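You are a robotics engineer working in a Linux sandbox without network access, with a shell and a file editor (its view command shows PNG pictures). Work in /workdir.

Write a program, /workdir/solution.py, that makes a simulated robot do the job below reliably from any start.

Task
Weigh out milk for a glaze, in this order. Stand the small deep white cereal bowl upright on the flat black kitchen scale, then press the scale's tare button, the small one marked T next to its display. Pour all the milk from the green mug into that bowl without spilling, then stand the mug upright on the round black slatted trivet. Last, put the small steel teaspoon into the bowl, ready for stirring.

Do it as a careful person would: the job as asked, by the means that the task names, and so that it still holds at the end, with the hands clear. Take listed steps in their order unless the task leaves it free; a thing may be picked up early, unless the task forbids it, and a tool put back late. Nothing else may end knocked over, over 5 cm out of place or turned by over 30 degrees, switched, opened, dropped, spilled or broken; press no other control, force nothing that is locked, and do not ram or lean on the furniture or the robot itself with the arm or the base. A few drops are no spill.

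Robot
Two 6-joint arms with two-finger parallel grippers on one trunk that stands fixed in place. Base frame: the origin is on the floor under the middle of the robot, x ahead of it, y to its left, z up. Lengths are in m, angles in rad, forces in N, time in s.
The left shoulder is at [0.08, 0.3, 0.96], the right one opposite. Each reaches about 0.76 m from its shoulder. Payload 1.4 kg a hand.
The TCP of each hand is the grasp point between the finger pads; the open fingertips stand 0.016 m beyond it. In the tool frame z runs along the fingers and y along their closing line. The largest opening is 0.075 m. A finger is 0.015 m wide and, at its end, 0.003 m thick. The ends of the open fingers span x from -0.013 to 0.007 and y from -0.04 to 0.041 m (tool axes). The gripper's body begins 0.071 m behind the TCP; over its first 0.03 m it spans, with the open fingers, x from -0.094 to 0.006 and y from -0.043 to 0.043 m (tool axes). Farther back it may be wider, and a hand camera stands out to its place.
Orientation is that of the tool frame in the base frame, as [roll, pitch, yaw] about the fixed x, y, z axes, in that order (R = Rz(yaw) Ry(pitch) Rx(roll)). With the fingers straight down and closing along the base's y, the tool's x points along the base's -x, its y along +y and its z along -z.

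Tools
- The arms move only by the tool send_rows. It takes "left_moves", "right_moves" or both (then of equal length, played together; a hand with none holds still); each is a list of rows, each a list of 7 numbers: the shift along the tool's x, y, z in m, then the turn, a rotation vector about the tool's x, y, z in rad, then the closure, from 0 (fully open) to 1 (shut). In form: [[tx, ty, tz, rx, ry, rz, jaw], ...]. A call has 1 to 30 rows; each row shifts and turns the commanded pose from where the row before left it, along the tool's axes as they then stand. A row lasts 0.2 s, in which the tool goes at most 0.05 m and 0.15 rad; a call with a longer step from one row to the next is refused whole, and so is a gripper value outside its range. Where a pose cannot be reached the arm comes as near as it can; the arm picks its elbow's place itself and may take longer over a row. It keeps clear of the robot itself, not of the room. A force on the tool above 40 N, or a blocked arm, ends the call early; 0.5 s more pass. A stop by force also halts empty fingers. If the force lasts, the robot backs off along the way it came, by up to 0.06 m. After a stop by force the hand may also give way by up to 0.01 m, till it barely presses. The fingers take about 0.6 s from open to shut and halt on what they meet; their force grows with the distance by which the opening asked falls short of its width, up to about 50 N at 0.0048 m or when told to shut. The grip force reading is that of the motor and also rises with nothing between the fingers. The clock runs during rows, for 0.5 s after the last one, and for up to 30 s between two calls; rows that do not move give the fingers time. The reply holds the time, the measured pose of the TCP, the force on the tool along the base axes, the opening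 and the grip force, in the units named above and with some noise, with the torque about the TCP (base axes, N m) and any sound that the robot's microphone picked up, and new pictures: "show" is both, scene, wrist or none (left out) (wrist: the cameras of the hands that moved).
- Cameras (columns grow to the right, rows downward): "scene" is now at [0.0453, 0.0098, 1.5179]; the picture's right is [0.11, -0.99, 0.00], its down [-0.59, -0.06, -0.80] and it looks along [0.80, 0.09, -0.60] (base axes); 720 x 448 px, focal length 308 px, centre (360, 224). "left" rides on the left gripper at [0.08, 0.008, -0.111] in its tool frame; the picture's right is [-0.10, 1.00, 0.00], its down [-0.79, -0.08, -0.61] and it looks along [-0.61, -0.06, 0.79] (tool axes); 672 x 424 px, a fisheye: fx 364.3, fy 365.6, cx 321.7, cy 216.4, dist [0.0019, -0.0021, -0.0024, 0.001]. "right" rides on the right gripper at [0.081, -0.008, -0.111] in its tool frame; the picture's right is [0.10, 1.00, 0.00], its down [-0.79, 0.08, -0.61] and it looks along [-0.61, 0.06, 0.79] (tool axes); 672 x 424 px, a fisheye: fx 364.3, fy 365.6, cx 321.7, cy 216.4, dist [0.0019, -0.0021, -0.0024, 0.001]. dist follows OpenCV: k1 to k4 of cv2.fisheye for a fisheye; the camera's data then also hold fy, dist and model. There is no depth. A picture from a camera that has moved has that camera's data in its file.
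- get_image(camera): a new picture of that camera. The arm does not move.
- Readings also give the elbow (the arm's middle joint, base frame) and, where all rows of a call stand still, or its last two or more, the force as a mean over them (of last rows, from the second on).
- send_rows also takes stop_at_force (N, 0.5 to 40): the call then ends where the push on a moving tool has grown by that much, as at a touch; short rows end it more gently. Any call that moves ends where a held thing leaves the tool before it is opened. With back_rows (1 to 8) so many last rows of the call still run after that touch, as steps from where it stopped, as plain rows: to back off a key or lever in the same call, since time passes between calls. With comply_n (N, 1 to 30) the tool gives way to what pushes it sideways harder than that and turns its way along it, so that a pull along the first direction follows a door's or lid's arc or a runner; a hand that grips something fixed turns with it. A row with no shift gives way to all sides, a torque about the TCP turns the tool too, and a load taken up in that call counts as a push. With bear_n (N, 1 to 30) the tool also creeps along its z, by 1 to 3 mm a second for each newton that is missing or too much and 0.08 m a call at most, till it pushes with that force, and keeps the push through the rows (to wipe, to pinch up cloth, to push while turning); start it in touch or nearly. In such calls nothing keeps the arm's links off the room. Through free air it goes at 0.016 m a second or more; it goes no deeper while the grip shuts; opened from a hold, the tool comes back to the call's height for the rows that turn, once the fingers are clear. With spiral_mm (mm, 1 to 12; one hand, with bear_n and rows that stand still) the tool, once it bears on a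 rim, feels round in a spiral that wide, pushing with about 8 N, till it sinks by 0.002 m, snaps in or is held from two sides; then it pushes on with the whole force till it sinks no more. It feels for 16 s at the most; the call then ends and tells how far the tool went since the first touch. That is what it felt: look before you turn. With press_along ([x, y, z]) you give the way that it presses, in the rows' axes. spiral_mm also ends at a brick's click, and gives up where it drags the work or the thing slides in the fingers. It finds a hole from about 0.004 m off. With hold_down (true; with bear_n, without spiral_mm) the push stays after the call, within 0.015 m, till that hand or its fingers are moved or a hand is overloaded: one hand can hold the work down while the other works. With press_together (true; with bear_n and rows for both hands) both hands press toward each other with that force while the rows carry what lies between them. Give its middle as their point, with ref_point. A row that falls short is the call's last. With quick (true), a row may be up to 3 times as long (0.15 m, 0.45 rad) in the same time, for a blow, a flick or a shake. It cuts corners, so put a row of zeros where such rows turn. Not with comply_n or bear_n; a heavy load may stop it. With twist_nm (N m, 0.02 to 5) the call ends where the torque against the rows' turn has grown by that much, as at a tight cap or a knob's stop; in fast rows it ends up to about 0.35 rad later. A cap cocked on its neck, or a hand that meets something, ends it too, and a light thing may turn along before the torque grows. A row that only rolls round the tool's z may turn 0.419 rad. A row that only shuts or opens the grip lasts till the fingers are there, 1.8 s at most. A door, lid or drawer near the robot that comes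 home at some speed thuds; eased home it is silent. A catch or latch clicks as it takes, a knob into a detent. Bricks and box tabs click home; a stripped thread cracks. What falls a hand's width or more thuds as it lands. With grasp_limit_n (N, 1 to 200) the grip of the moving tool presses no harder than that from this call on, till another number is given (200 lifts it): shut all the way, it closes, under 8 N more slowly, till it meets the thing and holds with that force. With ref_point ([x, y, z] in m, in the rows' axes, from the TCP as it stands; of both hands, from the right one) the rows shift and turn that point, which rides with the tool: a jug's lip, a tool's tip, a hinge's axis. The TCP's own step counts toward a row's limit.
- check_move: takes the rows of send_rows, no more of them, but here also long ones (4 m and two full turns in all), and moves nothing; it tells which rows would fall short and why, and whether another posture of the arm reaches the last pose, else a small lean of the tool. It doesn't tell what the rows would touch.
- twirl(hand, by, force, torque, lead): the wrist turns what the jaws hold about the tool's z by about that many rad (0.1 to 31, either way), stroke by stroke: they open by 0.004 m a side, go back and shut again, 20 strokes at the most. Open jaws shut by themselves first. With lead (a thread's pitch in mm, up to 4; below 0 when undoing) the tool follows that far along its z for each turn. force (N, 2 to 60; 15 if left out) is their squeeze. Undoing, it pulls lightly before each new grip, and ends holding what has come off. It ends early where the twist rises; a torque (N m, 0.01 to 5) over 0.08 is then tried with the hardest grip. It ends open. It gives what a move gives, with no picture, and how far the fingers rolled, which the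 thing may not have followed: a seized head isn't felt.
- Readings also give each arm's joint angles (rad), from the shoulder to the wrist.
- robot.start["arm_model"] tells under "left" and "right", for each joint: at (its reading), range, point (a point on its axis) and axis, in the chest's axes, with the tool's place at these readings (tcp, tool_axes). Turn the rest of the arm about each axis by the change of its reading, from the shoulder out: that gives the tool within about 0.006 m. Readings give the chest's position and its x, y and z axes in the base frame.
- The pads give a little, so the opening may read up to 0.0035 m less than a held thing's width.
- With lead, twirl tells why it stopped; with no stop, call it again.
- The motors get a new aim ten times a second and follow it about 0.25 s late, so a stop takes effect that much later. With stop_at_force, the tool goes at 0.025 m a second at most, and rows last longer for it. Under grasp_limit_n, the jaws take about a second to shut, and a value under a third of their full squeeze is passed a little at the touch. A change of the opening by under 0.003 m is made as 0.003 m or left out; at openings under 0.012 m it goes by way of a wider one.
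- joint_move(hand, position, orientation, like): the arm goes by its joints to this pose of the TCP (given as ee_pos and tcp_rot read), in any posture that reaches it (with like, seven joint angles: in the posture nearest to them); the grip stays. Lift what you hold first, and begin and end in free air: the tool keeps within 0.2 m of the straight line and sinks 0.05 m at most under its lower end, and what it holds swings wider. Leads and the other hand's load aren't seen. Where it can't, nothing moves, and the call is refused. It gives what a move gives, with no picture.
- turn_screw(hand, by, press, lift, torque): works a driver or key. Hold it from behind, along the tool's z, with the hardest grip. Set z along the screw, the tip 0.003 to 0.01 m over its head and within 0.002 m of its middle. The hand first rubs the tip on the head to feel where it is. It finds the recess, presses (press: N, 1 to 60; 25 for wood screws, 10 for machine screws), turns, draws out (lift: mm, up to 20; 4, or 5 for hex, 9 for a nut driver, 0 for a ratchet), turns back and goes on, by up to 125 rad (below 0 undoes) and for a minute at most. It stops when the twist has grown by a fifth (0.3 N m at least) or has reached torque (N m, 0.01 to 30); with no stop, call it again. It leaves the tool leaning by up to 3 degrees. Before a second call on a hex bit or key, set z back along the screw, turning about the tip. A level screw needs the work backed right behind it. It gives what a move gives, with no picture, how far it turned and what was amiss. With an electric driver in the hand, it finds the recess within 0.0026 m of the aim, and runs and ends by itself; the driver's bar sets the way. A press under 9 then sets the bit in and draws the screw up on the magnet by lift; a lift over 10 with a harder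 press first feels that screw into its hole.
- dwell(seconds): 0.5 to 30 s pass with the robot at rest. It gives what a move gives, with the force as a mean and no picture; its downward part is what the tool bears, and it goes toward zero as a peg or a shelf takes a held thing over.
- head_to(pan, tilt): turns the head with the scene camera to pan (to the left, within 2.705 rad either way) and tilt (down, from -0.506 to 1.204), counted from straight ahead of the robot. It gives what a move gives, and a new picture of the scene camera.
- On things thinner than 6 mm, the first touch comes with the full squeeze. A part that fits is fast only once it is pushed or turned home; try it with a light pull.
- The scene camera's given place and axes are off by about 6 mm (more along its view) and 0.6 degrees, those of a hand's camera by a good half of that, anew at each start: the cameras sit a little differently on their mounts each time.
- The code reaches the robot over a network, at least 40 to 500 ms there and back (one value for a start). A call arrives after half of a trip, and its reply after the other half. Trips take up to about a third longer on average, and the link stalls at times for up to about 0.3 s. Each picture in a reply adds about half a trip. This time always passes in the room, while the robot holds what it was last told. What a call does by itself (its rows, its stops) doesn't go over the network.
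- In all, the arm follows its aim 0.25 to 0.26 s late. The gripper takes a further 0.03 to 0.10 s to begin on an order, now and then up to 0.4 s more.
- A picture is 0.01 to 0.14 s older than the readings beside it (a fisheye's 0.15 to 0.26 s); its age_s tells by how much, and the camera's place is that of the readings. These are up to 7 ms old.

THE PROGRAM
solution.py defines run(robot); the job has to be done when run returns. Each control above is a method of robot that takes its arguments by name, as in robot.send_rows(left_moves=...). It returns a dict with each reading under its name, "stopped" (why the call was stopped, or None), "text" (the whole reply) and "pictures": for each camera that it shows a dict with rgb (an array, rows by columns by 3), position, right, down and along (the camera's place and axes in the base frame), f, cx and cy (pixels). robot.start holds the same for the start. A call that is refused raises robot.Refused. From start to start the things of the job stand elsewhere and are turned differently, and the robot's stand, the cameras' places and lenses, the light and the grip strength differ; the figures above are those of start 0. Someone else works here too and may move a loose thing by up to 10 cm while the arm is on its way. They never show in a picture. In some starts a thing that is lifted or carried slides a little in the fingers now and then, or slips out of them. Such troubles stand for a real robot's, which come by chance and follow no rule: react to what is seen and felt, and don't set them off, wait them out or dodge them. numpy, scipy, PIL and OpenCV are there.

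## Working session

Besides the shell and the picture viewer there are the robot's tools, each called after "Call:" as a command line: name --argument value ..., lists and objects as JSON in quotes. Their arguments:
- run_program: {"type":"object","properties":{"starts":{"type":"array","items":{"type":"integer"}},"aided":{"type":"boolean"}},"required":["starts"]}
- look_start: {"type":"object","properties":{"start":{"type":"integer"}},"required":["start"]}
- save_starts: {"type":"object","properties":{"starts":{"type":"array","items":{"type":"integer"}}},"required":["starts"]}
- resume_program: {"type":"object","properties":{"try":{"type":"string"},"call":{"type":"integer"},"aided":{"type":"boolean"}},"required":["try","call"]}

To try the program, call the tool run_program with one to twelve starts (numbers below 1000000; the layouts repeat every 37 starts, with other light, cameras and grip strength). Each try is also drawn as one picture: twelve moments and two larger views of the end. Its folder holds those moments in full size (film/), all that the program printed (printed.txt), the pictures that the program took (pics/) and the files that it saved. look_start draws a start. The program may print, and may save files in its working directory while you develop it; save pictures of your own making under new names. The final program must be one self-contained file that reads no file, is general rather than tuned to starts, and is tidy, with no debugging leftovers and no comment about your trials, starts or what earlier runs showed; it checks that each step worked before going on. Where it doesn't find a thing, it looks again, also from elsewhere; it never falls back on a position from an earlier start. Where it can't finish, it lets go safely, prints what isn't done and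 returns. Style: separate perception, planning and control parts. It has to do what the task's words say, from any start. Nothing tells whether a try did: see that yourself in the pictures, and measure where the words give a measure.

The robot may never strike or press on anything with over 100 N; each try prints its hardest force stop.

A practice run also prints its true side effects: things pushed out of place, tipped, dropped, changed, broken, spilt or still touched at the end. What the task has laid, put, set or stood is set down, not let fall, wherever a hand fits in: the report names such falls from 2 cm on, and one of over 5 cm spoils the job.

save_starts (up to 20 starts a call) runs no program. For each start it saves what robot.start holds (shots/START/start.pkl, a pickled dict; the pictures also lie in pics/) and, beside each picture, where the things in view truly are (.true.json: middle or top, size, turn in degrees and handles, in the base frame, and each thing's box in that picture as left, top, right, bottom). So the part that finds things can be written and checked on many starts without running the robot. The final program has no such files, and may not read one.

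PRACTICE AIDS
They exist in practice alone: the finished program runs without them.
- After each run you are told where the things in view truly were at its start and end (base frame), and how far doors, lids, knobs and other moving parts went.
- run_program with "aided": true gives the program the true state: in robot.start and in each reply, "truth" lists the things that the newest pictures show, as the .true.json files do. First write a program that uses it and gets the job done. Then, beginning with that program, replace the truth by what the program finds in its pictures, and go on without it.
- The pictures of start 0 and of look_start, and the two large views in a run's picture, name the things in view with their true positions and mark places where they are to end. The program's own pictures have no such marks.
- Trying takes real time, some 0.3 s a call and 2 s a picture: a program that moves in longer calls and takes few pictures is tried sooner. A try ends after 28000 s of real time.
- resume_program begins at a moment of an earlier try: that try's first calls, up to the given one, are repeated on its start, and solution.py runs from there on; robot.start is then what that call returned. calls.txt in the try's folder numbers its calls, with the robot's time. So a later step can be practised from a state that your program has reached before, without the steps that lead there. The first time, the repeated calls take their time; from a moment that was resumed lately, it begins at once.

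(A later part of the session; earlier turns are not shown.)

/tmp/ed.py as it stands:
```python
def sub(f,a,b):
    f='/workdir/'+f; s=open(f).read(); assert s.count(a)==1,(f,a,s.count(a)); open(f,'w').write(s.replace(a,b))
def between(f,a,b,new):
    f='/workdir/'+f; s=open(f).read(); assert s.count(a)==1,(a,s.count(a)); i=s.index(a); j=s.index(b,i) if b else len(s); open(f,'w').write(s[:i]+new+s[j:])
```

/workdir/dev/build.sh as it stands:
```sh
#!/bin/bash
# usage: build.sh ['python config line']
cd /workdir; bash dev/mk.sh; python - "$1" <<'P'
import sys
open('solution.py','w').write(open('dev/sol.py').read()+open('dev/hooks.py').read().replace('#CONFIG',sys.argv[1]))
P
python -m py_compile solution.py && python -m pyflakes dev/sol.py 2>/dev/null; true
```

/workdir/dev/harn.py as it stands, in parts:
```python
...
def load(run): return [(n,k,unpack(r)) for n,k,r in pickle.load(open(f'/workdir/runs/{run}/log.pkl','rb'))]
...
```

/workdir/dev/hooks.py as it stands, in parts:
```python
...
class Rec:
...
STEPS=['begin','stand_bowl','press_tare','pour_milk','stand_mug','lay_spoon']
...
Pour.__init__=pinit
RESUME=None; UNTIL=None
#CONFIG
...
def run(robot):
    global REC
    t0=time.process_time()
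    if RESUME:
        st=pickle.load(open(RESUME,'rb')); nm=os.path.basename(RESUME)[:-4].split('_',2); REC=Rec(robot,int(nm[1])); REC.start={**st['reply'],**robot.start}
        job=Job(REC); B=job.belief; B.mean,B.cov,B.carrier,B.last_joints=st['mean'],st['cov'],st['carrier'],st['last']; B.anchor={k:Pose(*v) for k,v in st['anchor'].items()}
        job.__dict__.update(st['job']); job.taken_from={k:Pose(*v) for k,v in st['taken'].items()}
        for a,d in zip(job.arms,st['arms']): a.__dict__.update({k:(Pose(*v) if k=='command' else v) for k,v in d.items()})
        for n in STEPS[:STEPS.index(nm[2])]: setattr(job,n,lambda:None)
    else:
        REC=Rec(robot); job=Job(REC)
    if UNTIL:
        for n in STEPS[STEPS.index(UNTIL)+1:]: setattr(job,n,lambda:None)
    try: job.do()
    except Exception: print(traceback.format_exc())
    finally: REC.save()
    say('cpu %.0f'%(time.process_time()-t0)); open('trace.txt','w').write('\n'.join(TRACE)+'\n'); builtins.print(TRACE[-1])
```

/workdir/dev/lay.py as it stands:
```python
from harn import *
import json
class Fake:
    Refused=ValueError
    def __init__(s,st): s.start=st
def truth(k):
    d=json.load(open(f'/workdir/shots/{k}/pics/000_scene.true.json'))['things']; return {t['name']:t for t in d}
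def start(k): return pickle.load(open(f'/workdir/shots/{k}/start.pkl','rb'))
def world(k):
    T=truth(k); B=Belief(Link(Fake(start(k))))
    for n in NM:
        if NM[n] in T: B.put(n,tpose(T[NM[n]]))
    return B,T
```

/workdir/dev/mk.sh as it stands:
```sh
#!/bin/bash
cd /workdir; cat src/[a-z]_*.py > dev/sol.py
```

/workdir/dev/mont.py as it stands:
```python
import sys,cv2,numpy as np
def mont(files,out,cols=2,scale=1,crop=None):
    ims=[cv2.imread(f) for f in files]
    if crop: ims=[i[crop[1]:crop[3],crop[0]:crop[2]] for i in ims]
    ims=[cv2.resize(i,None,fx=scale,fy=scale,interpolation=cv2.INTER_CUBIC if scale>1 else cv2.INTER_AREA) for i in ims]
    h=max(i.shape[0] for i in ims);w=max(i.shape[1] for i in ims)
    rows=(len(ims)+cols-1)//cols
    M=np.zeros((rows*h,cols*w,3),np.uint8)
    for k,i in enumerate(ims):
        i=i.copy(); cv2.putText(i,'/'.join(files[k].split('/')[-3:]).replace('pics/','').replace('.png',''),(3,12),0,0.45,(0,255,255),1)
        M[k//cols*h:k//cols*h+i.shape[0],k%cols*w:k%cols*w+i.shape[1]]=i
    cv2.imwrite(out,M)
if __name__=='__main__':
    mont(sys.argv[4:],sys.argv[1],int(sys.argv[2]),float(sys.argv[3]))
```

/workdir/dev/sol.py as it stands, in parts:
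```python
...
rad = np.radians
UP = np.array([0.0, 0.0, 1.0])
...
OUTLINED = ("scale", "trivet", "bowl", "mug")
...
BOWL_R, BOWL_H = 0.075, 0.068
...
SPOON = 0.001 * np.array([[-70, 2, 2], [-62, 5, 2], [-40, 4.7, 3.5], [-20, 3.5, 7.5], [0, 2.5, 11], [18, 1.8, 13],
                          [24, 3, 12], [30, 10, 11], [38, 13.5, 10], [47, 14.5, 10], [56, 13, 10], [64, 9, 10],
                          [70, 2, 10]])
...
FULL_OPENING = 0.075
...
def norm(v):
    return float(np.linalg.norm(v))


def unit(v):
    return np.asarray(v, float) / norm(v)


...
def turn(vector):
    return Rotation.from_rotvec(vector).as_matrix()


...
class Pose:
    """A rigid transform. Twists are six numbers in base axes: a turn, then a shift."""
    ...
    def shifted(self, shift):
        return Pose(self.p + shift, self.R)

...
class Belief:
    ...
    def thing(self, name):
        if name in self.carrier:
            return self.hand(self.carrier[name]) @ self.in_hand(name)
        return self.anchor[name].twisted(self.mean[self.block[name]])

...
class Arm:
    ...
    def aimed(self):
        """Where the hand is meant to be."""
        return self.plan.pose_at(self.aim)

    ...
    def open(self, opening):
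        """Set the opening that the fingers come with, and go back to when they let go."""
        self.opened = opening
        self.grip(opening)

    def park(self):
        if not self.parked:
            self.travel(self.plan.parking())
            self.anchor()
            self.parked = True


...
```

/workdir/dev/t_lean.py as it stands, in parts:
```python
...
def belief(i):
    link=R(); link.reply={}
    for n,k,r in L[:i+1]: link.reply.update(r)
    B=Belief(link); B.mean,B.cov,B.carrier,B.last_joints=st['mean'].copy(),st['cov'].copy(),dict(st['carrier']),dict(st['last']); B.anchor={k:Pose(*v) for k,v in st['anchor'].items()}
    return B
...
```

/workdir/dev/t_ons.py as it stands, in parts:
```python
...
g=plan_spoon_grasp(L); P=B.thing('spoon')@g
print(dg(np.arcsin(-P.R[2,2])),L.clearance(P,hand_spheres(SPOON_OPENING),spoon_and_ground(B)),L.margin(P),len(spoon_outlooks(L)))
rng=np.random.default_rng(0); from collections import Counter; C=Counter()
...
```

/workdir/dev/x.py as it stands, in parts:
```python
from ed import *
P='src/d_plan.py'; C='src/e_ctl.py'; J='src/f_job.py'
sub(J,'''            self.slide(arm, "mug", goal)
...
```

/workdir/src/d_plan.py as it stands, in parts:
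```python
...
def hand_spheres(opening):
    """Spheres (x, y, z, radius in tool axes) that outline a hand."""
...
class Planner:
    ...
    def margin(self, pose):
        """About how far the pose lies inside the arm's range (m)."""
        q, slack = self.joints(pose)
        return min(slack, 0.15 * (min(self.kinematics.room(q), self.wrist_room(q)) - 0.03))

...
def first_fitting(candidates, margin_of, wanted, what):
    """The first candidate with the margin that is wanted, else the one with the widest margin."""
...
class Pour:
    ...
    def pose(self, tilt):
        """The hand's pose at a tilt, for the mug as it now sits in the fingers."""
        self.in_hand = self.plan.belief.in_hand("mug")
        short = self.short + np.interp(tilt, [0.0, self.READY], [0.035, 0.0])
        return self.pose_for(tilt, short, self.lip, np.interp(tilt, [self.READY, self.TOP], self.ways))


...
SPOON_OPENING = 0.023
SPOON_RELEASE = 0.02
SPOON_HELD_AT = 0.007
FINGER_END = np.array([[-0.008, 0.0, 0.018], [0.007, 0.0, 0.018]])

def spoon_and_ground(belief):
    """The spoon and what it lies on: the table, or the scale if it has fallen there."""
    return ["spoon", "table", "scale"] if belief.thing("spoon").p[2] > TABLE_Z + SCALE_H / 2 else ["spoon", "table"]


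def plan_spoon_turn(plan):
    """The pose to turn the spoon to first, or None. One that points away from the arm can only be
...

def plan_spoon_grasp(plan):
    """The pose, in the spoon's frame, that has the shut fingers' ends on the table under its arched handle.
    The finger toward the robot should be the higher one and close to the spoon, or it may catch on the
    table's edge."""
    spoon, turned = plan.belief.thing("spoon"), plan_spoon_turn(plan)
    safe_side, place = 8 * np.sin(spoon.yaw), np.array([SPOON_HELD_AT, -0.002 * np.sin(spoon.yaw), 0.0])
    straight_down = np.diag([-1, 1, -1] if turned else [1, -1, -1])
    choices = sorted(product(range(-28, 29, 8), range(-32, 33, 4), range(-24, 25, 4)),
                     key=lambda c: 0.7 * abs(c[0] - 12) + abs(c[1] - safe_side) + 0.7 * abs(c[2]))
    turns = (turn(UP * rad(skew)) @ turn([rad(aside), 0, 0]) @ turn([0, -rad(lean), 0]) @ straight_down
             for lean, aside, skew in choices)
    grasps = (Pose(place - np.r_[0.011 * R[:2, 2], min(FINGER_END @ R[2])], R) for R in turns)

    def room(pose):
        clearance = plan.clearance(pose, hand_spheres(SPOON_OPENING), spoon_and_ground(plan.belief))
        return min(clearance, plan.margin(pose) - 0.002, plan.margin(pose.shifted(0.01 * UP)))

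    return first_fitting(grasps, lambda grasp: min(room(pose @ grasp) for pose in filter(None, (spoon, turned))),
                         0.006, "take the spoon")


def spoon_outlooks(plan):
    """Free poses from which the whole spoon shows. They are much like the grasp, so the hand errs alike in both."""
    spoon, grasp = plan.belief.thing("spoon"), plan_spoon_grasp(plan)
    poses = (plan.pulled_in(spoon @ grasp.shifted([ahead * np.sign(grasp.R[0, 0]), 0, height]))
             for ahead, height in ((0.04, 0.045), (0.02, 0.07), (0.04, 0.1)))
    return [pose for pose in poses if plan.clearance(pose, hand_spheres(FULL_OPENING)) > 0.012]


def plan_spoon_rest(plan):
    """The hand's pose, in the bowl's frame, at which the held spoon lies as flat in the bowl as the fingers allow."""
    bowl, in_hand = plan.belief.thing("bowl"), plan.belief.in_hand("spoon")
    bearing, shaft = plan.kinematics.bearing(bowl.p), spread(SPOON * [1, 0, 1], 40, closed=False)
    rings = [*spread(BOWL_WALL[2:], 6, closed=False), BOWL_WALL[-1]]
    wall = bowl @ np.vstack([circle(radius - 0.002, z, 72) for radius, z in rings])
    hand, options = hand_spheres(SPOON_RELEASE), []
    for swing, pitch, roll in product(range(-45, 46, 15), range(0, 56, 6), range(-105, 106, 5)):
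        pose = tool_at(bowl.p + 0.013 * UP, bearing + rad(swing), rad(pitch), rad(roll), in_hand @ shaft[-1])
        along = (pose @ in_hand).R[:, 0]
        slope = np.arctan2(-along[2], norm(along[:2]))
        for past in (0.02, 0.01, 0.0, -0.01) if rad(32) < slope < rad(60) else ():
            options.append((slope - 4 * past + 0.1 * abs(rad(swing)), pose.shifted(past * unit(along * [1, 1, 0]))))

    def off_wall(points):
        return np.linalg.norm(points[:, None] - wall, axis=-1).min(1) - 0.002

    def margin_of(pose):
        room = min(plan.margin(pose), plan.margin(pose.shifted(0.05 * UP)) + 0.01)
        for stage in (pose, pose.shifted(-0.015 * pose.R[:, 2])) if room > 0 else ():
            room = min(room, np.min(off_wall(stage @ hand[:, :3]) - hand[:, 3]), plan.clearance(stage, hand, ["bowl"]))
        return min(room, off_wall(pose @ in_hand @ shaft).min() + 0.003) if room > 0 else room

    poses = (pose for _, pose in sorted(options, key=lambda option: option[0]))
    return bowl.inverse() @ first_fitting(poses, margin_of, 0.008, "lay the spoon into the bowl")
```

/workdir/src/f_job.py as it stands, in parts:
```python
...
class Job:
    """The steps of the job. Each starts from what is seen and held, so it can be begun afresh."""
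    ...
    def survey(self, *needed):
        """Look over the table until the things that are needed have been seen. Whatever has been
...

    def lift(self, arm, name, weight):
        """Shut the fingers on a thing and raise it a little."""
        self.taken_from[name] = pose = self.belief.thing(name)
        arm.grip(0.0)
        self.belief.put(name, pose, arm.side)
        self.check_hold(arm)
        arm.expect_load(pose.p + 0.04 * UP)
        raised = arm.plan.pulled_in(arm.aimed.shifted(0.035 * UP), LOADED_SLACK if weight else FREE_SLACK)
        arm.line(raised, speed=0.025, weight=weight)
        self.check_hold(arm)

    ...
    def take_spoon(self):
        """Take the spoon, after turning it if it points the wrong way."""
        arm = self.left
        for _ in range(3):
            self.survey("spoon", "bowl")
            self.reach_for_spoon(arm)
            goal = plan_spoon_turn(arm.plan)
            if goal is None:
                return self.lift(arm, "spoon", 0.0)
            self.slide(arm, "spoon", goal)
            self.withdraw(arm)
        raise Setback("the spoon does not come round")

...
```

```bash
cd /workdir/dev; python - <<'P'
from ed import *
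sub('src/d_plan.py','SPOON_HELD_AT = 0.007\n','SPOON_HELD_AT = (0.007, -0.012, -0.03)\n')
between('src/d_plan.py','def plan_spoon_grasp(plan):','def spoon_outlooks','''def plan_spoon_grasp(plan):
    """The pose, in the spoon's frame, that has the shut fingers' ends on the table under its arched handle,
    as near to the scoop as there is room. The finger toward the robot should be the higher one and close
    to the spoon, or it may catch on the table's edge."""
    spoon, turned = plan.belief.thing("spoon"), plan_spoon_turn(plan)
    safe_side, straight_down = np.sin(spoon.yaw), np.diag([-1, 1, -1] if turned else [1, -1, -1])
    choices = sorted(product(range(-28, 29, 8), range(-32, 33, 4), range(-24, 25, 4)),
                     key=lambda c: 0.7 * abs(c[0] - 12) + abs(c[1] - 8 * safe_side) + 0.7 * abs(c[2]))
    turns = [turn(UP * rad(skew)) @ turn([rad(aside), 0, 0]) @ turn([0, -rad(lean), 0]) @ straight_down
             for lean, aside, skew in choices]

    def room(pose):
        clearance = plan.clearance(pose, hand_spheres(SPOON_OPENING), spoon_and_ground(plan.belief))
        return min(clearance, plan.margin(pose) - 0.002, plan.margin(pose.shifted(0.01 * UP)))

    def margin_of(grasp):
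        return min(room(pose @ grasp) for pose in filter(None, (spoon, turned)))

    for held_at in SPOON_HELD_AT:
        place = np.array([held_at, -0.002 * safe_side, 0.0])
        grasps = [Pose(place - np.r_[0.011 * R[:2, 2], min(FINGER_END @ R[2])], R) for R in turns]
        if any(margin_of(grasp) > 0.001 for grasp in grasps):
            break
    return first_fitting(grasps, margin_of, 0.006, "take the spoon")


''')
P
bash mk.sh; grep -n SPOON_HELD_AT ../src/*.py; sed -i 's/print(dg(np.arcsin(-P.R\[2,2\]))/print(mm(g.p),dg(np.arcsin(-P.R[2,2]))/' t_ons.py; OMP_NUM_THREADS=1 timeout 570 python t_ons.py
```

```text
../src/d_plan.py:376:SPOON_HELD_AT = (0.007, -0.012, -0.03)
../src/d_plan.py:415:    for held_at in SPOON_HELD_AT:
[636.  50. 880.] -90.0 None
[-7.2  4.  16.3] 48.5 0.006164343977951705 0.009105935015989663 2
0 [ 21.9 -76.7  18. ] 92.8 61.6 there is no way to take the spoon 2.8s
0 [-77.4 -19.6  18. ] 46.6 57.5 there is no way to take the spoon 2.7s
0 [  57.2 -101.5   18. ] -19.3 48.8 ok3T 4.8s
2 [-32.  -60.6  18. ] 100.2 62.0 ok2 2.6s
2 [ 18.5 -64.7  18. ] 89.0 72.4 ok2 2.2s
2 [ 76.9 -33.   18. ] -35.8 86.8 there is no way to take the spoon 3.8s
4 [ 30.2 -64.2  18. ] 138.6 70.6 ok2 2.1s
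4 [-22.8 -45.   18. ] -154.1 43.7 there is no way to take the spoon 2.1s
4 [ 15.1 -69.5  18. ] -129.0 50.8 ok3 2.5s
6 [ 62.4 -81.1  18. ] -45.7 78.0 there is no way to take the spoon 5.6s
6 [-66.6 -17.6  18. ] 13.4 81.7 there is no way to take the spoon 4.9s
6 [-26.2 -89.2  18. ] -107.9 82.4 ok2 1.1s
8 [ 47.4 -80.8  18. ] 101.7 83.1 ok2 2.4s
8 [-15.3 -84.2  18. ] 115.7 51.8 ok3 2.9s
8 [-63.1 -38.9  18. ] 56.8 63.4 there is no way to take the spoon 3.2s
10 [-12.  -39.9  18. ] 88.2 49.2 there is no way to take the spoon 3.3s
10 [ 71.8 -56.7  18. ] 2.8 68.6 there is no way to take the spoon 6.2s
10 [ 69.1 -92.9  18. ] -7.6 84.4 ok3T 5.5s
12 [ 51.6 -54.6  18. ] 173.7 61.6 there is no way to take the spoon 2.0s
12 [48.3 -8.  18. ] -174.2 51.8 there is no way to take the spoon 1.9s
12 [-24.9 -59.8  18. ] 77.8 62.7 ok2 5.4s
14 [ 62.1 -81.3  18. ] 129.8 85.6 ok2 2.5s
14 [ 73.5 -66.2  18. ] -76.1 73.9 there is no way to take the spoon 4.2s
14 [-78.4 -66.7  18. ] 113.3 39.6 ok3 1.7s
16 [-70.5 -65.   18. ] -128.3 88.2 ok2 1.7s
16 [-30.6 -76.7  18. ] 27.7 79.9 ok2T 2.6s
16 [ 79.2 -71.8  18. ] 142.8 84.2 ok2 2.2s
18 [73.3 -7.8 18. ] 5.4 60.8 there is no way to take the spoon 3.7s
18 [ 57.7 -79.   18. ] 146.8 72.6 there is no way to take the spoon 1.9s
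18 [ 12.5 -84.6  18. ] -74.6 65.0 ok2 5.0s
20 [  3.7 -95.7  18. ] 83.5 80.5 ok2 2.2s
20 [ 76.5 -43.1  18. ] -154.9 43.1 there is no way to take the spoon 2.3s
20 [-50.  -34.4  18. ] 160.2 57.5 ok2 2.7s
22 [-68.4 -52.5  18. ] -2.1 66.2 ok3T 3.6s
22 [-51.6 -64.3  18. ] 112.6 47.1 ok3 3.2s
22 [ 36.1 -95.8  18. ] -127.8 63.9 ok3 2.8s
24 [-68.2 -97.6  18. ] 42.8 117.5 ok3 0.3s
24 [ 21.5 -52.9  18. ] 148.9 49.3 there is no way to take the spoon 1.9s
24 [-65.2 -44.2  18. ] 161.0 44.4 ok3 2.4s
26 [ 49.3 -53.7  18. ] 85.9 58.1 ok2 2.2s
26 [-50.7  -3.9  18. ] 18.3 52.1 there is no way to take the spoon 5.5s
26 [-22.  -61.2  18. ] -75.1 61.2 ok2 3.8s
28 [-62.  -62.3  18. ] 94.1 59.9 ok3 2.3s
28 [ 55.  -60.5  18. ] 86.7 51.3 ok2 4.3s
28 [ 75.8 -52.1  18. ] 5.2 69.7 there is no way to take the spoon 4.0s
30 [ 11.3 -95.1  18. ] -123.1 61.7 ok2 2.9s
30 [-68.2 -55.   18. ] -109.7 68.8 ok2 1.1s
30 [-23.9 -87.   18. ] -123.0 77.7 ok2 1.9s
32 [-59.6 -28.8  18. ] -161.2 73.3 there is no way to take the spoon 2.0s
32 [ 71.  -84.1  18. ] -77.6 69.9 there is no way to take the spoon 3.1s
32 [-76.2 -87.8  18. ] 56.0 110.8 ok3 0.3s
34 [ 46.3 -46.5  18. ] 170.1 43.6 there is no way to take the spoon 1.9s
34 [-55.7 -43.1  18. ] -19.4 49.7 there is no way to take the spoon 5.2s
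34 [-58.2 -72.2  18. ] -12.3 52.9 ok3T 3.9s
36 [ 64.2 -69.1  18. ] 176.0 79.9 there is no way to take the spoon 1.8s
36 [-39.  -97.4  18. ] 96.4 74.7 ok2 2.0s
36 [ 12.8 -84.9  18. ] 81.2 61.0 there is no way to take the spoon 1.9s
Counter({'there is no way to take the spoon': 24, 'ok2': 19, 'ok3': 9, 'ok3T': 4, 'ok2T': 1})
```

```bash
cd /workdir/dev; python - <<'P'
from ed import *
sub('src/d_plan.py','def plan_spoon_rest(plan):','''def plan_spoon_way_out(belief):
    """The level shift that takes the spoon out from under the bowl's rim, if it lies there."""
    nearest = min((belief.thing("spoon") @ (SPOON * [1, 0, 0]) - belief.thing("bowl").p) * [1, 1, 0], key=norm)
    return max(BOWL_R + 0.015 - norm(nearest), 0.0) * unit(nearest)


def plan_spoon_rest(plan):''')
sub('src/f_job.py','def lift(self, arm, name, weight):','def lift(self, arm, name, weight, aside=0.0):')
sub('src/f_job.py','arm.aimed.shifted(0.035 * UP), LOADED','arm.aimed.shifted(0.035 * UP + aside), LOADED')
sub('src/f_job.py','self.lift(arm, "spoon", 0.0)','self.lift(arm, "spoon", 0.0, aside=plan_spoon_way_out(self.belief))')
sub('dev/hooks.py','''    else:
        REC=Rec(robot); job=Job(REC)
''','''    elif FROM:
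        REC=Rec(robot); REC.start={**pickle.load(open('/workdir/shots/22/start.pkl','rb')),**robot.start}; job=Job(REC)
        for n in STEPS[1:STEPS.index(FROM)]: setattr(job,n,lambda:None)
        def begin():
            for a in job.arms: a.park(); a.open(FULL_OPENING)
            job.survey(*OUTLINED)
            if TAKEN: job.taken_from['spoon']=Pose([0,0,0])
        job.begin=begin
    else:
        REC=Rec(robot); job=Job(REC)
''')
sub('dev/hooks.py','RESUME=None; UNTIL=None','RESUME=None; UNTIL=None; FROM=None; TAKEN=False')
P
bash build.sh "FROM='lay_spoon'; TAKEN=True"; sed -n 170,195p ../runs/052_start207/calls.txt; echo; sed -n 125,150p ../runs/052_start205/calls.txt
```

```text
170 340.2 s send_rows
171 342.2 s send_rows
172 343.7 s send_rows
173 345.2 s send_rows
174 346.9 s send_rows
175 348.4 s send_rows
176 349.9 s send_rows
177 352.6 s send_rows
178 356.7 s send_rows
179 358.2 s send_rows
180 361.2 s send_rows
181 365.4 s send_rows
182 366.5 s joint_move
183 368.1 s send_rows
184 369.4 s send_rows
185 372.4 s send_rows
186 374.0 s send_rows
187 375.1 s joint_move
188 376.4 s send_rows
189 377.7 s head_to
190 383.1 s send_rows
191 384.6 s dwell
192 385.1 s get_image
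193 391.9 s send_rows
194 393.4 s dwell
195 393.8 s get_image

125 198.2 s get_image
126 198.3 s get_image
127 199.8 s send_rows
128 201.4 s send_rows
129 203.4 s send_rows
130 205.4 s send_rows
131 208.0 s send_rows
132 209.2 s send_rows
133 211.8 s send_rows
134 212.5 s joint_move
135 213.7 s send_rows
136 214.8 s head_to
137 215.9 s head_to
138 219.8 s send_rows
139 221.0 s dwell
140 221.0 s get_image
141 223.0 s send_rows
142 229.7 s send_rows
143 232.1 s send_rows
144 233.2 s send_rows
145 234.4 s send_rows
146 235.6 s send_rows
147 237.2 s send_rows
148 238.6 s send_rows
149 239.8 s send_rows
150 242.1 s send_rows
```

Call:
resume_program --try "052_start207" --call 189

```text
start 207: the program ran to its end; ended at 525 s after 72 calls; force stops 0; side effects: none; picture: runs/053_start207/film.png
truly, at the start (base frame, m): cereal bowl middle [0.601, 0.35, 0.914], turned -114.0 degrees; kitchen scale middle [0.636, 0.05, 0.889], turned -90.0 degrees; kitchen scale tare button middle [0.55, -0.005, 0.899], slid to -0.0 (shut 0.0, open 0.002); mug middle [0.665, -0.116, 0.927], turned 11.0 degrees; trivet middle [0.63, -0.282, 0.889], turned -90.0 degrees; teaspoon middle [0.496, 0.13, 0.887], turned 90.0 degrees
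truly, at the end (base frame, m): cereal bowl middle [0.65, 0.048, 0.932], turned -138.0 degrees; kitchen scale middle [0.636, 0.05, 0.889], turned -90.0 degrees; kitchen scale tare button middle [0.55, -0.005, 0.899], slid to -0.0 (shut 0.0, open 0.002); mug middle [0.613, -0.289, 0.945], turned -166.0 degrees; trivet middle [0.63, -0.282, 0.889], turned -90.0 degrees; teaspoon middle [0.664, 0.005, 0.95], turned 74.0 degrees
truly, parts that move: kitchen scale tare button slides from 0 (shut) to 2 (open) mm: -0 at the start, -0 to 1.6 on the way, -0 at the end; cutlery drawer slides from 0 (shut) to 400 (open) mm: 0 at the start, 0 to 0 on the way, 0 at the end
[16] Setback: the bowl is not where it was.
[ 72   525] cpu 11
```

```bash
cd /workdir; cat runs/053_start207/trace.txt; ls runs/053_start207; python dev/mont.py /tmp/m.png 4 0.6 runs/053_start207/ov_*.jpg
```

```text
[  6   385] survey scale trivet bowl mug
[  7   387]  scene {} | 
[  7   387]  locate scale False  | 
[  7   387]  locate trivet True [620.6, -270.1, 880.0] 154.7 0.84 | 
[  7   387]  locate bowl True [656.6, 51.6, 880.0] -175.1 0.89 | 
[  7   387]  locate mug False  | 
[  8   390]  scene {'trivet': 0.81, 'bowl': 0.89} | 
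[  8   390]  locate scale True [624.1, 51.3, 880.0] -90.4 0.75 | 
[  8   390]  locate mug False  | 
[  9   393]  scene {'scale': 0.71, 'trivet': 0.86, 'bowl': 0.69} | 
[  9   393]  locate mug False  | 
[ 13   400]  left {'scale': 0.94, 'trivet': 0.63, 'bowl': 0.16} hand [-7.8, 1.3, -4.7] 4.5 | 
[ 13   400]  locate mug True [615.5, -284.0, 898.0] 125.7 0.78 | 
[ 13   400] ===== lay_spoon
[ 13   400] view left bowl 50 -20 70
[ 16   407]  left {'scale': 0.74, 'trivet': 0.88, 'bowl': 0.13, 'mug': 0.77} hand [1.2, -0.0, 0.1] 0.4 | 
[ 16   407]  locate bowl True [641.9, 44.3, 898.0] -175.1 1.00 | 
Setback: the bowl is not where it was.
[ 16   407] recover
[ 17   409]  withdraw left
[ 21   419]  survey
[ 22   421]   scene {'scale': 0.73, 'trivet': 1.0, 'bowl': 0.94, 'mug': 0.47} | 
[ 22   421]   locate mug False  | 
[ 22   421]   locate mug False  | 
[ 22   421] ===== lay_spoon
[ 22   421] view left bowl 50 -20 70
[ 25   428]  left {'scale': 0.82, 'trivet': 0.73, 'bowl': 1.0, 'mug': 0.77} hand [0.8, 0.5, 0.7] 0.1 | 
[ 25   428] steel_in_bowl 0.0 (0.0s)
[ 25   428] view left bowl 50 20 -70
[ 28   436]  left {'scale': 0.94, 'bowl': 1.0} hand [-1.6, -0.0, -2.2] 0.5 | 
[ 28   436] steel_in_bowl 0.0 (0.0s)
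[ 30   442] take_spoon
[ 30   442]  survey spoon bowl
[ 31   444]   scene {'scale': 0.72, 'trivet': 0.98, 'bowl': 0.94, 'mug': 0.47} | 
[ 31   444]   locate mug False  | 
[ 31   444]   locate mug False  | 
[ 31   444]   locate spoon True [561.5, 2.6, 898.0] 132.5 0.57 | 
[ 31   444]  plan_spoon_grasp pitch 51.2 near finger up -28.0 lean -24.5 (1.8s)
[ 34   452]  left {'scale': 0.82, 'bowl': 0.95} hand [0.6, -0.8, -2.2] 0.2 | 
[ 34   452]  locate spoon True [559.4, 6.5, 898.0] 130.5 0.65 | 
[ 34   452]  plan_spoon_grasp pitch 56.1 near finger up -20.0 lean -26.2 (1.8s)
[ 46   474]  lift left spoon 0.0
[ 46   474]   tip in spoon frame [-15.9, -4.3, 5.6] force [-10.3, 9.3, 0.1] None
[ 48   479]   lag left [-3.9, 2.1, -14.7] [0.1, 1.4, -0.0, 1.1, 0.1, 0.1] lead [0.1, -0.3, 1.0, 0.6, 0.0, 0.4]
[ 48   479]   true None
[ 48   479]   -> opening 1.5 weight 0.0
[ 48   479] plan_spoon_rest pitch 18.0 slope 41.0 (1.6s)
[ 49   483] lag left [-2.4, 0.0, -9.0] [0.1, 0.3, 1.2, -0.1, 0.1, 0.1] lead [0.2, -0.5, 0.8, 0.6, 0.2, 0.5]
[ 50   487] lag left [1.6, -0.4, -10.4] [-0.1, 0.8, 0.4, -0.2, 0.0, -0.2] lead [-0.1, 0.8, 0.6, -0.5, -0.3, -0.3]
[ 51   489] lag left [-1.6, -0.2, -10.8] [0.0, 0.2, 1.3, -0.2, 0.1, -0.2] lead [-0.1, 0.8, 0.6, -0.5, -0.3, -0.3]
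[ 53   490] left {'bowl': 0.97, 'mug': 0.54} hand [-1.5, -1.6, 0.8] 0.3 | 
[ 54   490] scene {'scale': 0.81, 'trivet': 0.98, 'bowl': 0.84, 'mug': 0.49} | 
[ 59   499] left {'mug': 0.0} hand [0.0, 0.0, 0.0] 0.0 | 
[ 60   499] scene {'scale': 0.8, 'trivet': 1.0, 'bowl': 0.85, 'mug': 0.47} | 
[ 61   503] lag left [4.7, -1.4, 10.5] [-0.1, -0.2, -0.4, -2.1, -0.2, -0.1] lead [-0.2, 0.1, 0.5, -0.7, -0.3, 0.1]
[ 67   513] lag left [-2.1, 1.0, -9.6] [0.0, 0.4, 0.6, 0.2, 0.2, 0.3] lead [-0.1, -0.7, 1.0, 0.1, 0.1, 0.1]
[ 67   513] view left bowl 50 -20 70
[ 70   518]  left {'scale': 0.95, 'trivet': 0.84, 'bowl': 1.0} hand [0.7, 0.3, 0.4] 0.1 | 
[ 70   518] steel_in_bowl 0.06199639776282112 (0.0s)
[ 72   525] cpu 11
calls.txt
ck_013_lay_spoon.pkl
ck_022_lay_spoon.pkl
film
film.png
log.pkl
ov_007.jpg
ov_008.jpg
ov_009.jpg
ov_013.jpg
ov_016.jpg
ov_022.jpg
ov_025.jpg
ov_028.jpg
ov_031.jpg
ov_034.jpg
ov_053.jpg
ov_054.jpg
ov_059.jpg
ov_060.jpg
ov_070.jpg
pics
printed.txt
solution.py
trace.txt
```

View /tmp/m.png

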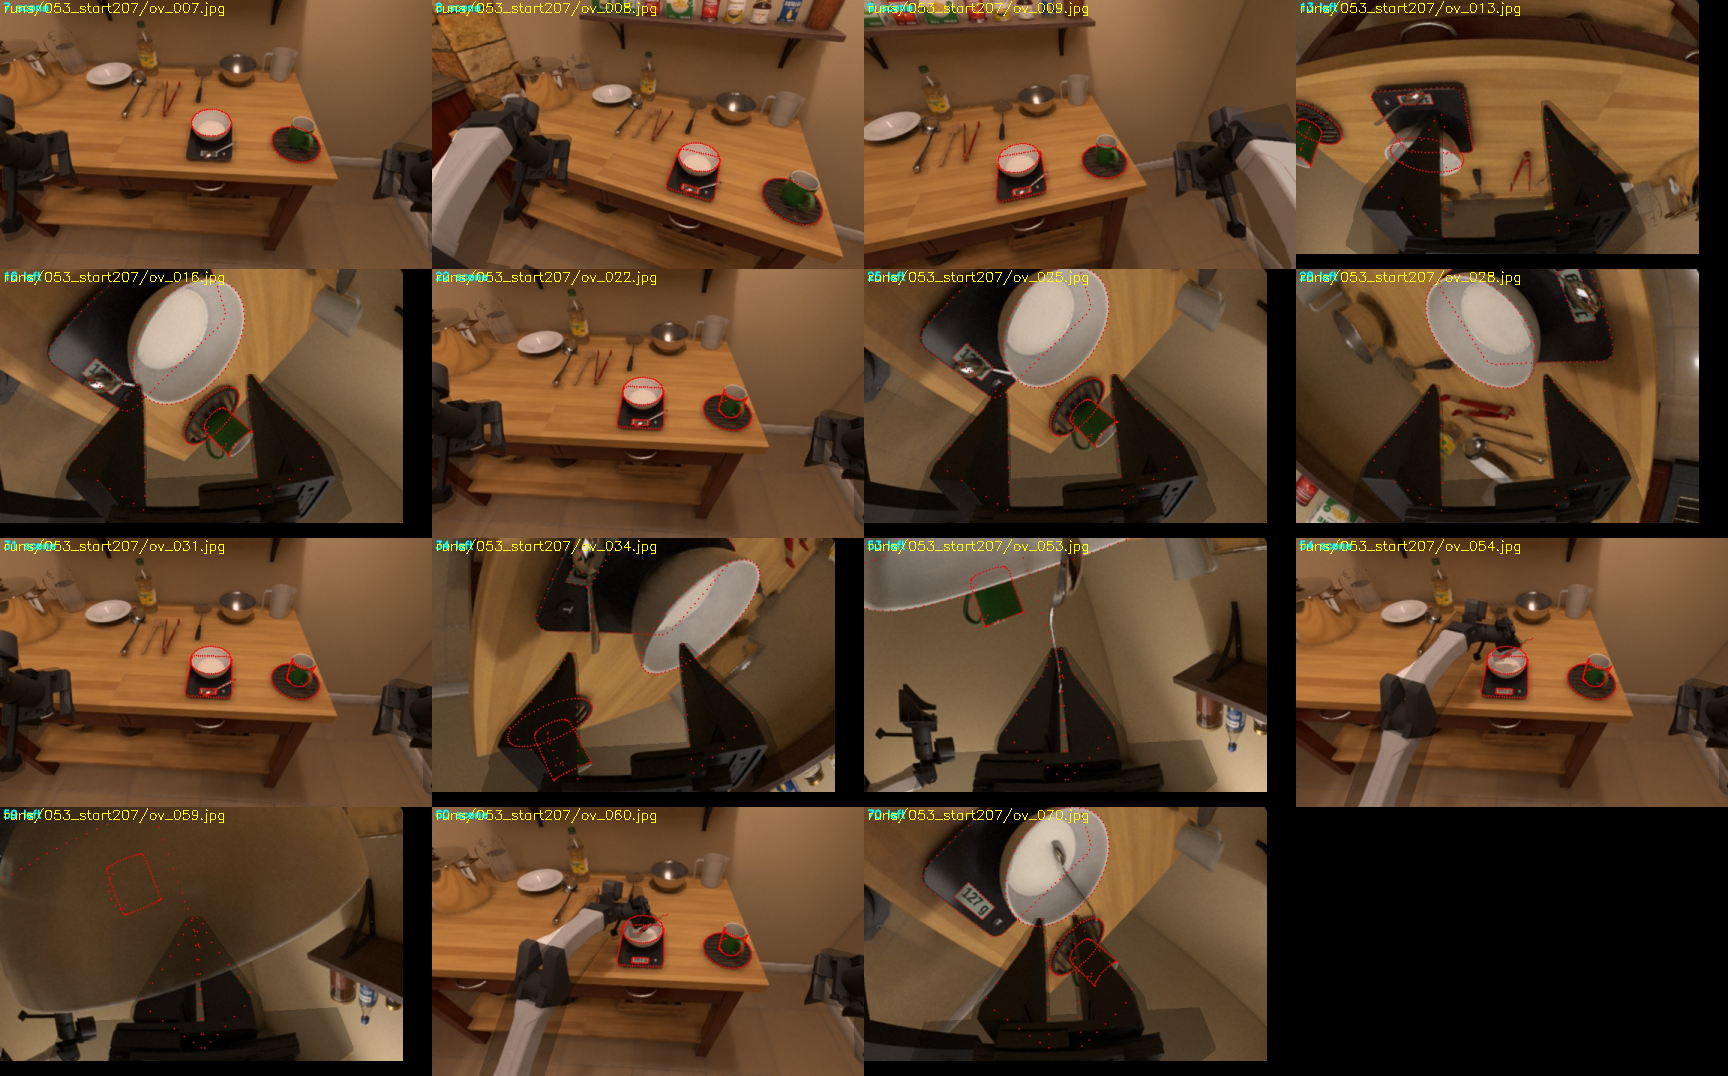

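```bash
cd /workdir; bash dev/build.sh "FROM='lay_spoon'; TAKEN=False"
```

```text
(no output)
```

Call:
resume_program --try "052_start205" --call 136

```text
start 205: the program ran to its end; ended at 280 s after 41 calls; force stops 0; side effects: none; picture: runs/054_start205/film.png
truly, at the start (base frame, m): cereal bowl middle [0.659, 0.408, 0.914], turned -117.0 degrees; kitchen scale middle [0.68, 0.153, 0.889], turned -90.0 degrees; kitchen scale tare button middle [0.594, 0.098, 0.899], slid to -0.0 (shut 0.0, open 0.002); mug middle [0.697, 0.014, 0.927], turned -178.0 degrees; trivet middle [0.571, -0.224, 0.889], turned 119.0 degrees; teaspoon middle [0.503, 0.239, 0.887], turned -98.0 degrees
truly, at the end (base frame, m): cereal bowl middle [0.663, 0.136, 0.932], turned -144.0 degrees; kitchen scale middle [0.68, 0.153, 0.889], turned -90.0 degrees; kitchen scale tare button middle [0.594, 0.098, 0.899], slid to -0.0 (shut 0.0, open 0.002); mug middle [0.548, -0.217, 0.945], turned 171.0 degrees; trivet middle [0.571, -0.224, 0.889], turned 119.0 degrees; teaspoon middle [0.685, 0.165, 0.947], turned -117.0 degrees
truly, parts that move: kitchen scale tare button slides from 0 (shut) to 2 (open) mm: -0 at the start, -0 to 1.5 on the way, -0 at the end; cutlery drawer slides from 0 (shut) to 400 (open) mm: 0 at the start, 0 to 0 on the way, 0 at the end
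[ 41   280] cpu 5
```

```bash
cd /workdir; cat runs/054_start205/trace.txt; python dev/mont.py /tmp/m.png 4 0.6 runs/054_start205/ov_*.jpg
```

```text
[  6   220] survey scale trivet bowl mug
[  7   222]  scene {} | 
[  7   222]  locate scale True [671.9, 150.9, 880.0] -90.3 0.64 | 
[  7   222]  locate trivet True [558.4, -220.4, 880.0] 156.8 0.84 | 
[  7   222]  locate bowl True [655.2, 134.2, 898.0] -168.1 0.94 | 
[  7   222]  locate mug False  | 
[  8   225]  scene {'scale': 0.79, 'trivet': 0.83, 'bowl': 0.94} | 
[  8   225]  locate mug True [558.1, -219.7, 898.0] 154.4 0.61 | 
[  8   225] ===== lay_spoon
[  8   225] take_spoon
[  8   225]  survey spoon bowl
[  9   226]   scene {'scale': 0.76, 'trivet': 1.0, 'bowl': 0.95, 'mug': 0.53} | 
[  9   226]   locate spoon True [498.5, 232.5, 880.0] -98.0 0.86 | 
[  9   226]  plan_spoon_grasp pitch 77.4 near finger up 4.0 lean 12.0 (0.1s)
[ 10   230]  lag left [16.1, -1.5, 0.7] [-0.0, -0.1, -0.3, -3.9, -0.1, 0.3] lead [0.2, 0.8, -0.6, 0.5, -0.3, 0.3]
[ 12   231]  left {'scale': 1.0, 'bowl': 1.0} hand [-6.2, 5.6, -1.0] 3.4 | 
[ 12   231]  locate spoon True [505.9, 191.4, 880.0] -95.0 0.92 | 
[ 12   231]  plan_spoon_grasp pitch 77.4 near finger up 4.0 lean 12.0 (0.1s)
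[ 15   234]  left {'scale': 1.0, 'bowl': 1.0} hand [-0.7, 2.3, -1.1] 0.9 | 
[ 15   234]  locate spoon True [506.7, 194.9, 880.0] -95.0 0.79 | 
[ 15   234]  plan_spoon_grasp pitch 77.4 near finger up 4.0 lean 12.0 (0.1s)
[ 21   244]  lift left spoon 0.0
[ 21   244]   tip in spoon frame [9.9, 2.3, 3.7] force [2.2, 0.2, 1.4] None
[ 22   245]   grip 0.0 -> 4.6
[ 23   247]   true None
[ 23   247]   -> opening 4.6 weight 0.0
[ 23   247] plan_spoon_rest pitch 48.0 slope 38.0 (0.8s)
[ 24   252] lag left [-0.4, -1.0, 8.4] [0.2, -0.8, 0.1, -0.6, 0.3, 0.3] lead [0.2, -0.8, -0.7, -0.5, 0.3, -0.3]
[ 27   255] left {'bowl': 0.98} hand [-2.4, -0.5, -4.7] 0.8 | 
[ 28   255] scene {'scale': 0.84, 'trivet': 1.0, 'bowl': 0.85, 'mug': 0.56} | 
[ 31   259] left {'scale': 1.0, 'bowl': 0.97} hand [-1.3, -2.2, 0.4] 0.4 | 
[ 32   259] scene {'scale': 0.87, 'trivet': 1.0, 'bowl': 0.86, 'mug': 0.53} | 
[ 36   267] view left bowl 50 -20 70
[ 39   274]  left {'scale': 1.0, 'bowl': 1.0} hand [5.4, 2.6, 2.6] 0.7 | 
[ 39   274] steel_in_bowl 0.0339644182285225 (0.0s)
[ 41   280] cpu 5
```

View /tmp/m.png

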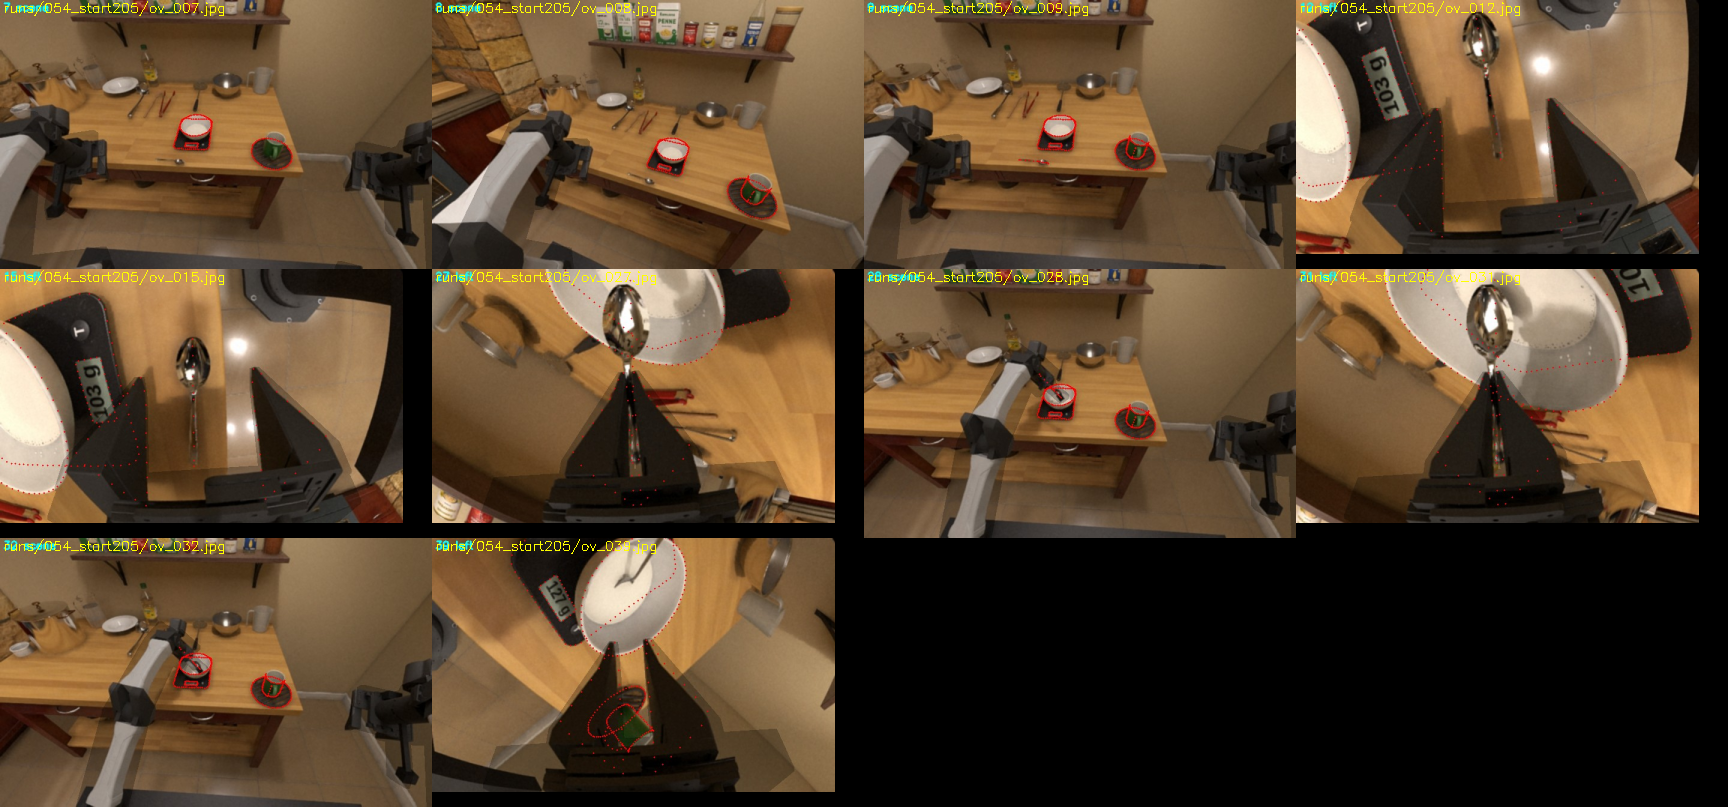

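```bash
cd /workdir/dev; export OMP_NUM_THREADS=1; (timeout 570 python t_plan.py $(seq 0 2 36) > /tmp/a.txt & timeout 570 python t_plan.py $(seq 1 2 35) > /tmp/b.txt; wait); sort -n /tmp/a.txt /tmp/b.txt; cp -r ../src src_054; bash build.sh ""
```

```text
0 bowl pitch 43 left -6 r 0.757 12/0/-80 12/20/-90 -3/30/-90 T(28/5,-100,74) HANDLE 0 27 sp 8.0 slope 55.8 6s
1 bowl pitch 37 left -6 r 0.74 12/0/-80 14/0/-80 11/30/-90 T(28/5,-120,35) HANDLE 0 35 sp 8.0 slope 55.8 5s
2 bowl pitch 37 left -6 r 0.719 14/0/-110 13/0/-90 12/0/-80 T(15/0,-40,100) T(28/5,-70,25) HANDLE 0 35 sp 11.9 slope 55.6 8s
3 bowl pitch 55 left -6 r 0.654 14/0/-110 13/0/-90 13/0/-90 T(28/5,-40,25) HANDLE 0 35 sp 8.0 slope 38.1 3s
4 bowl pitch 37 left -6 r 0.717 14/0/-110 13/0/-90 14/0/-80 T(22/5,-60,50) HANDLE 0 35 sp -4.0 slope 56.9 5s
5 bowl pitch 49 left -6 r 0.74 12/0/-80 14/0/-80 11/30/-90 HANDLE 0 24 sp 8.0 slope 42.9 3s
6 bowl pitch 49 left -6 r 0.757 12/0/-80 11/20/-90 -4/30/-90 T(28/5,-50,49) HANDLE 0 30 sp 8.0 slope 49.3 5s
7 bowl pitch 49 left -6 r 0.74 12/0/-80 14/0/-80 11/30/-90 HANDLE 0 27 sp -8.0 slope 44.1 3s
8 bowl pitch 43 left -6 r 0.74 12/0/-80 14/0/-80 11/30/-90 T(28/5,-20,111) T(28/5,-100,35) HANDLE 0 35 sp 4.0 slope 50.4 6s
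9 bowl pitch 49 left -6 r 0.74 12/0/-80 14/0/-80 11/30/-90 HANDLE 0 27 sp 4.0 slope 43.3 3s
10 bowl pitch 55 left -6 r 0.71 14/0/-110 13/0/-90 14/0/-80 HANDLE 0 35 sp 0.0 slope 37.6 2s
11 bowl pitch 55 left -6 r 0.763 12/0/-80 13/30/-90 -9/30/-90 T(17/5,80,111) HANDLE 0 27 sp -4.0 slope 38.1 3s
12 bowl pitch 37 left -6 r 0.697 14/0/-110 13/0/-90 13/0/-90 T(28/5,120,100) HANDLE 0 27 sp 8.0 slope 53.4 5s
13 bowl pitch 37 left -6 r 0.722 14/0/-110 13/0/-90 9/0/-80 T(28/5,-120,0) HANDLE 0 27 sp 4.0 slope 56.9 4s
14 bowl pitch 55 left -6 r 0.74 12/0/-80 14/0/-80 11/30/-90 T(28/5,60,55) T(28/5,90,0) HANDLE 0 27 sp 0.0 slope 43.5 6s
15 bowl pitch 49 left -6 r 0.74 12/0/-80 14/0/-80 11/30/-90 T(28/5,-90,158) HANDLE 0 35 sp 0.0 slope 49.7 6s
16 bowl pitch 43 left -6 r 0.74 12/0/-80 14/0/-80 11/30/-90 T(17/5,-100,167) HANDLE 0 35 sp 8.0 slope 46.8 6s
17 bowl pitch 55 left -6 r 0.769 12/0/-80 11/30/-90 -11/20/-70 T(22/5,-100,0) HANDLE 0 27 sp -8.0 slope 37.1 3s
18 bowl pitch 43 left -6 r 0.746 12/0/-80 12/0/-80 7/30/-90 T(22/5,60,49) T(28/5,70,35) HANDLE 0 27 sp 11.9 slope 56.9 9s
19 bowl pitch 49 left -6 r 0.74 12/0/-80 14/0/-80 11/30/-90 T(13/-13,50,158) HANDLE 0 24 sp 0.0 slope 40.8 3s
20 bowl pitch 55 left -6 r 0.744 12/0/-80 13/0/-80 8/30/-90 HANDLE 0 27 sp 4.0 slope 40.8 2s
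21 bowl pitch 49 left -6 r 0.753 12/0/-80 13/20/-90 -0/30/-90 T(28/5,-30,75) T(28/5,-100,55) HANDLE 0 27 sp 8.0 slope 46.8 6s
22 bowl pitch 49 left -6 r 0.681 14/0/-110 13/0/-90 13/0/-90 T(22/5,-120,90) HANDLE 0 27 sp 4.0 slope 43.3 3s
23 bowl pitch 49 left -6 r 0.74 12/0/-80 14/0/-80 11/30/-90 T(28/5,-100,111) HANDLE 0 35 sp 11.9 slope 50.4 5s
24 bowl pitch 37 left -6 r 0.705 14/0/-110 13/0/-90 13/0/-90 HANDLE 0 27 sp 8.0 slope 53.8 3s
25 bowl pitch 49 left -6 r 0.74 12/0/-80 14/0/-80 11/30/-90 T(28/5,60,0) HANDLE 0 27 sp 4.0 slope 46.8 3s
26 bowl pitch 55 left -6 r 0.719 14/0/-110 13/0/-90 12/0/-80 T(17/5,-60,74) HANDLE 0 35 sp 4.0 slope 44.1 4s
27 bowl pitch 55 left -6 r 0.74 12/0/-80 14/0/-80 11/30/-90 HANDLE 0 27 sp 0.0 slope 43.5 2s
28 bowl pitch 37 left -6 r 0.74 12/0/-80 14/0/-80 11/30/-90 HANDLE 0 27 sp 15.8 slope 56.9 4s
29 bowl pitch 49 left -6 r 0.754 12/0/-80 13/20/-90 -1/30/-90 HANDLE 0 27 sp 8.0 slope 49.3 4s
30 bowl pitch 43 left -6 r 0.771 12/0/-80 9/30/-90 -13/20/-70 T(15/0,-30,50) HANDLE 0 27 sp 0.0 slope 46.8 5s
31 bowl pitch 55 left -6 r 0.705 14/0/-110 13/0/-90 13/0/-90 T(28/5,-50,0) HANDLE 0 35 sp 0.0 slope 37.6 2s
32 bowl pitch 43 left -6 r 0.76 12/0/-80 8/20/-90 -7/30/-90 HANDLE 0 35 sp 0.0 slope 46.8 3s
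33 bowl pitch 43 left -6 r 0.74 12/0/-80 14/0/-80 11/30/-90 T(22/5,-110,35) HANDLE 0 35 sp 11.9 slope 50.4 4s
34 bowl pitch 43 left -6 r 0.74 12/0/-80 14/0/-80 11/30/-90 T(15/0,50,90) T(28/5,80,111) HANDLE 0 27 sp 11.9 slope 50.4 5s
35 bowl pitch 49 left -6 r 0.75 12/0/-80 8/0/-80 3/30/-90 HANDLE 0 27 sp 8.0 slope 46.8 3s
36 bowl pitch 26 right -6 r 0.719 14/0/-110 13/0/-90 11/0/-80 T(15/0,40,167) T(28/5,100,24) HANDLE 0 27 sp -15.8 slope 59.1 5s
```

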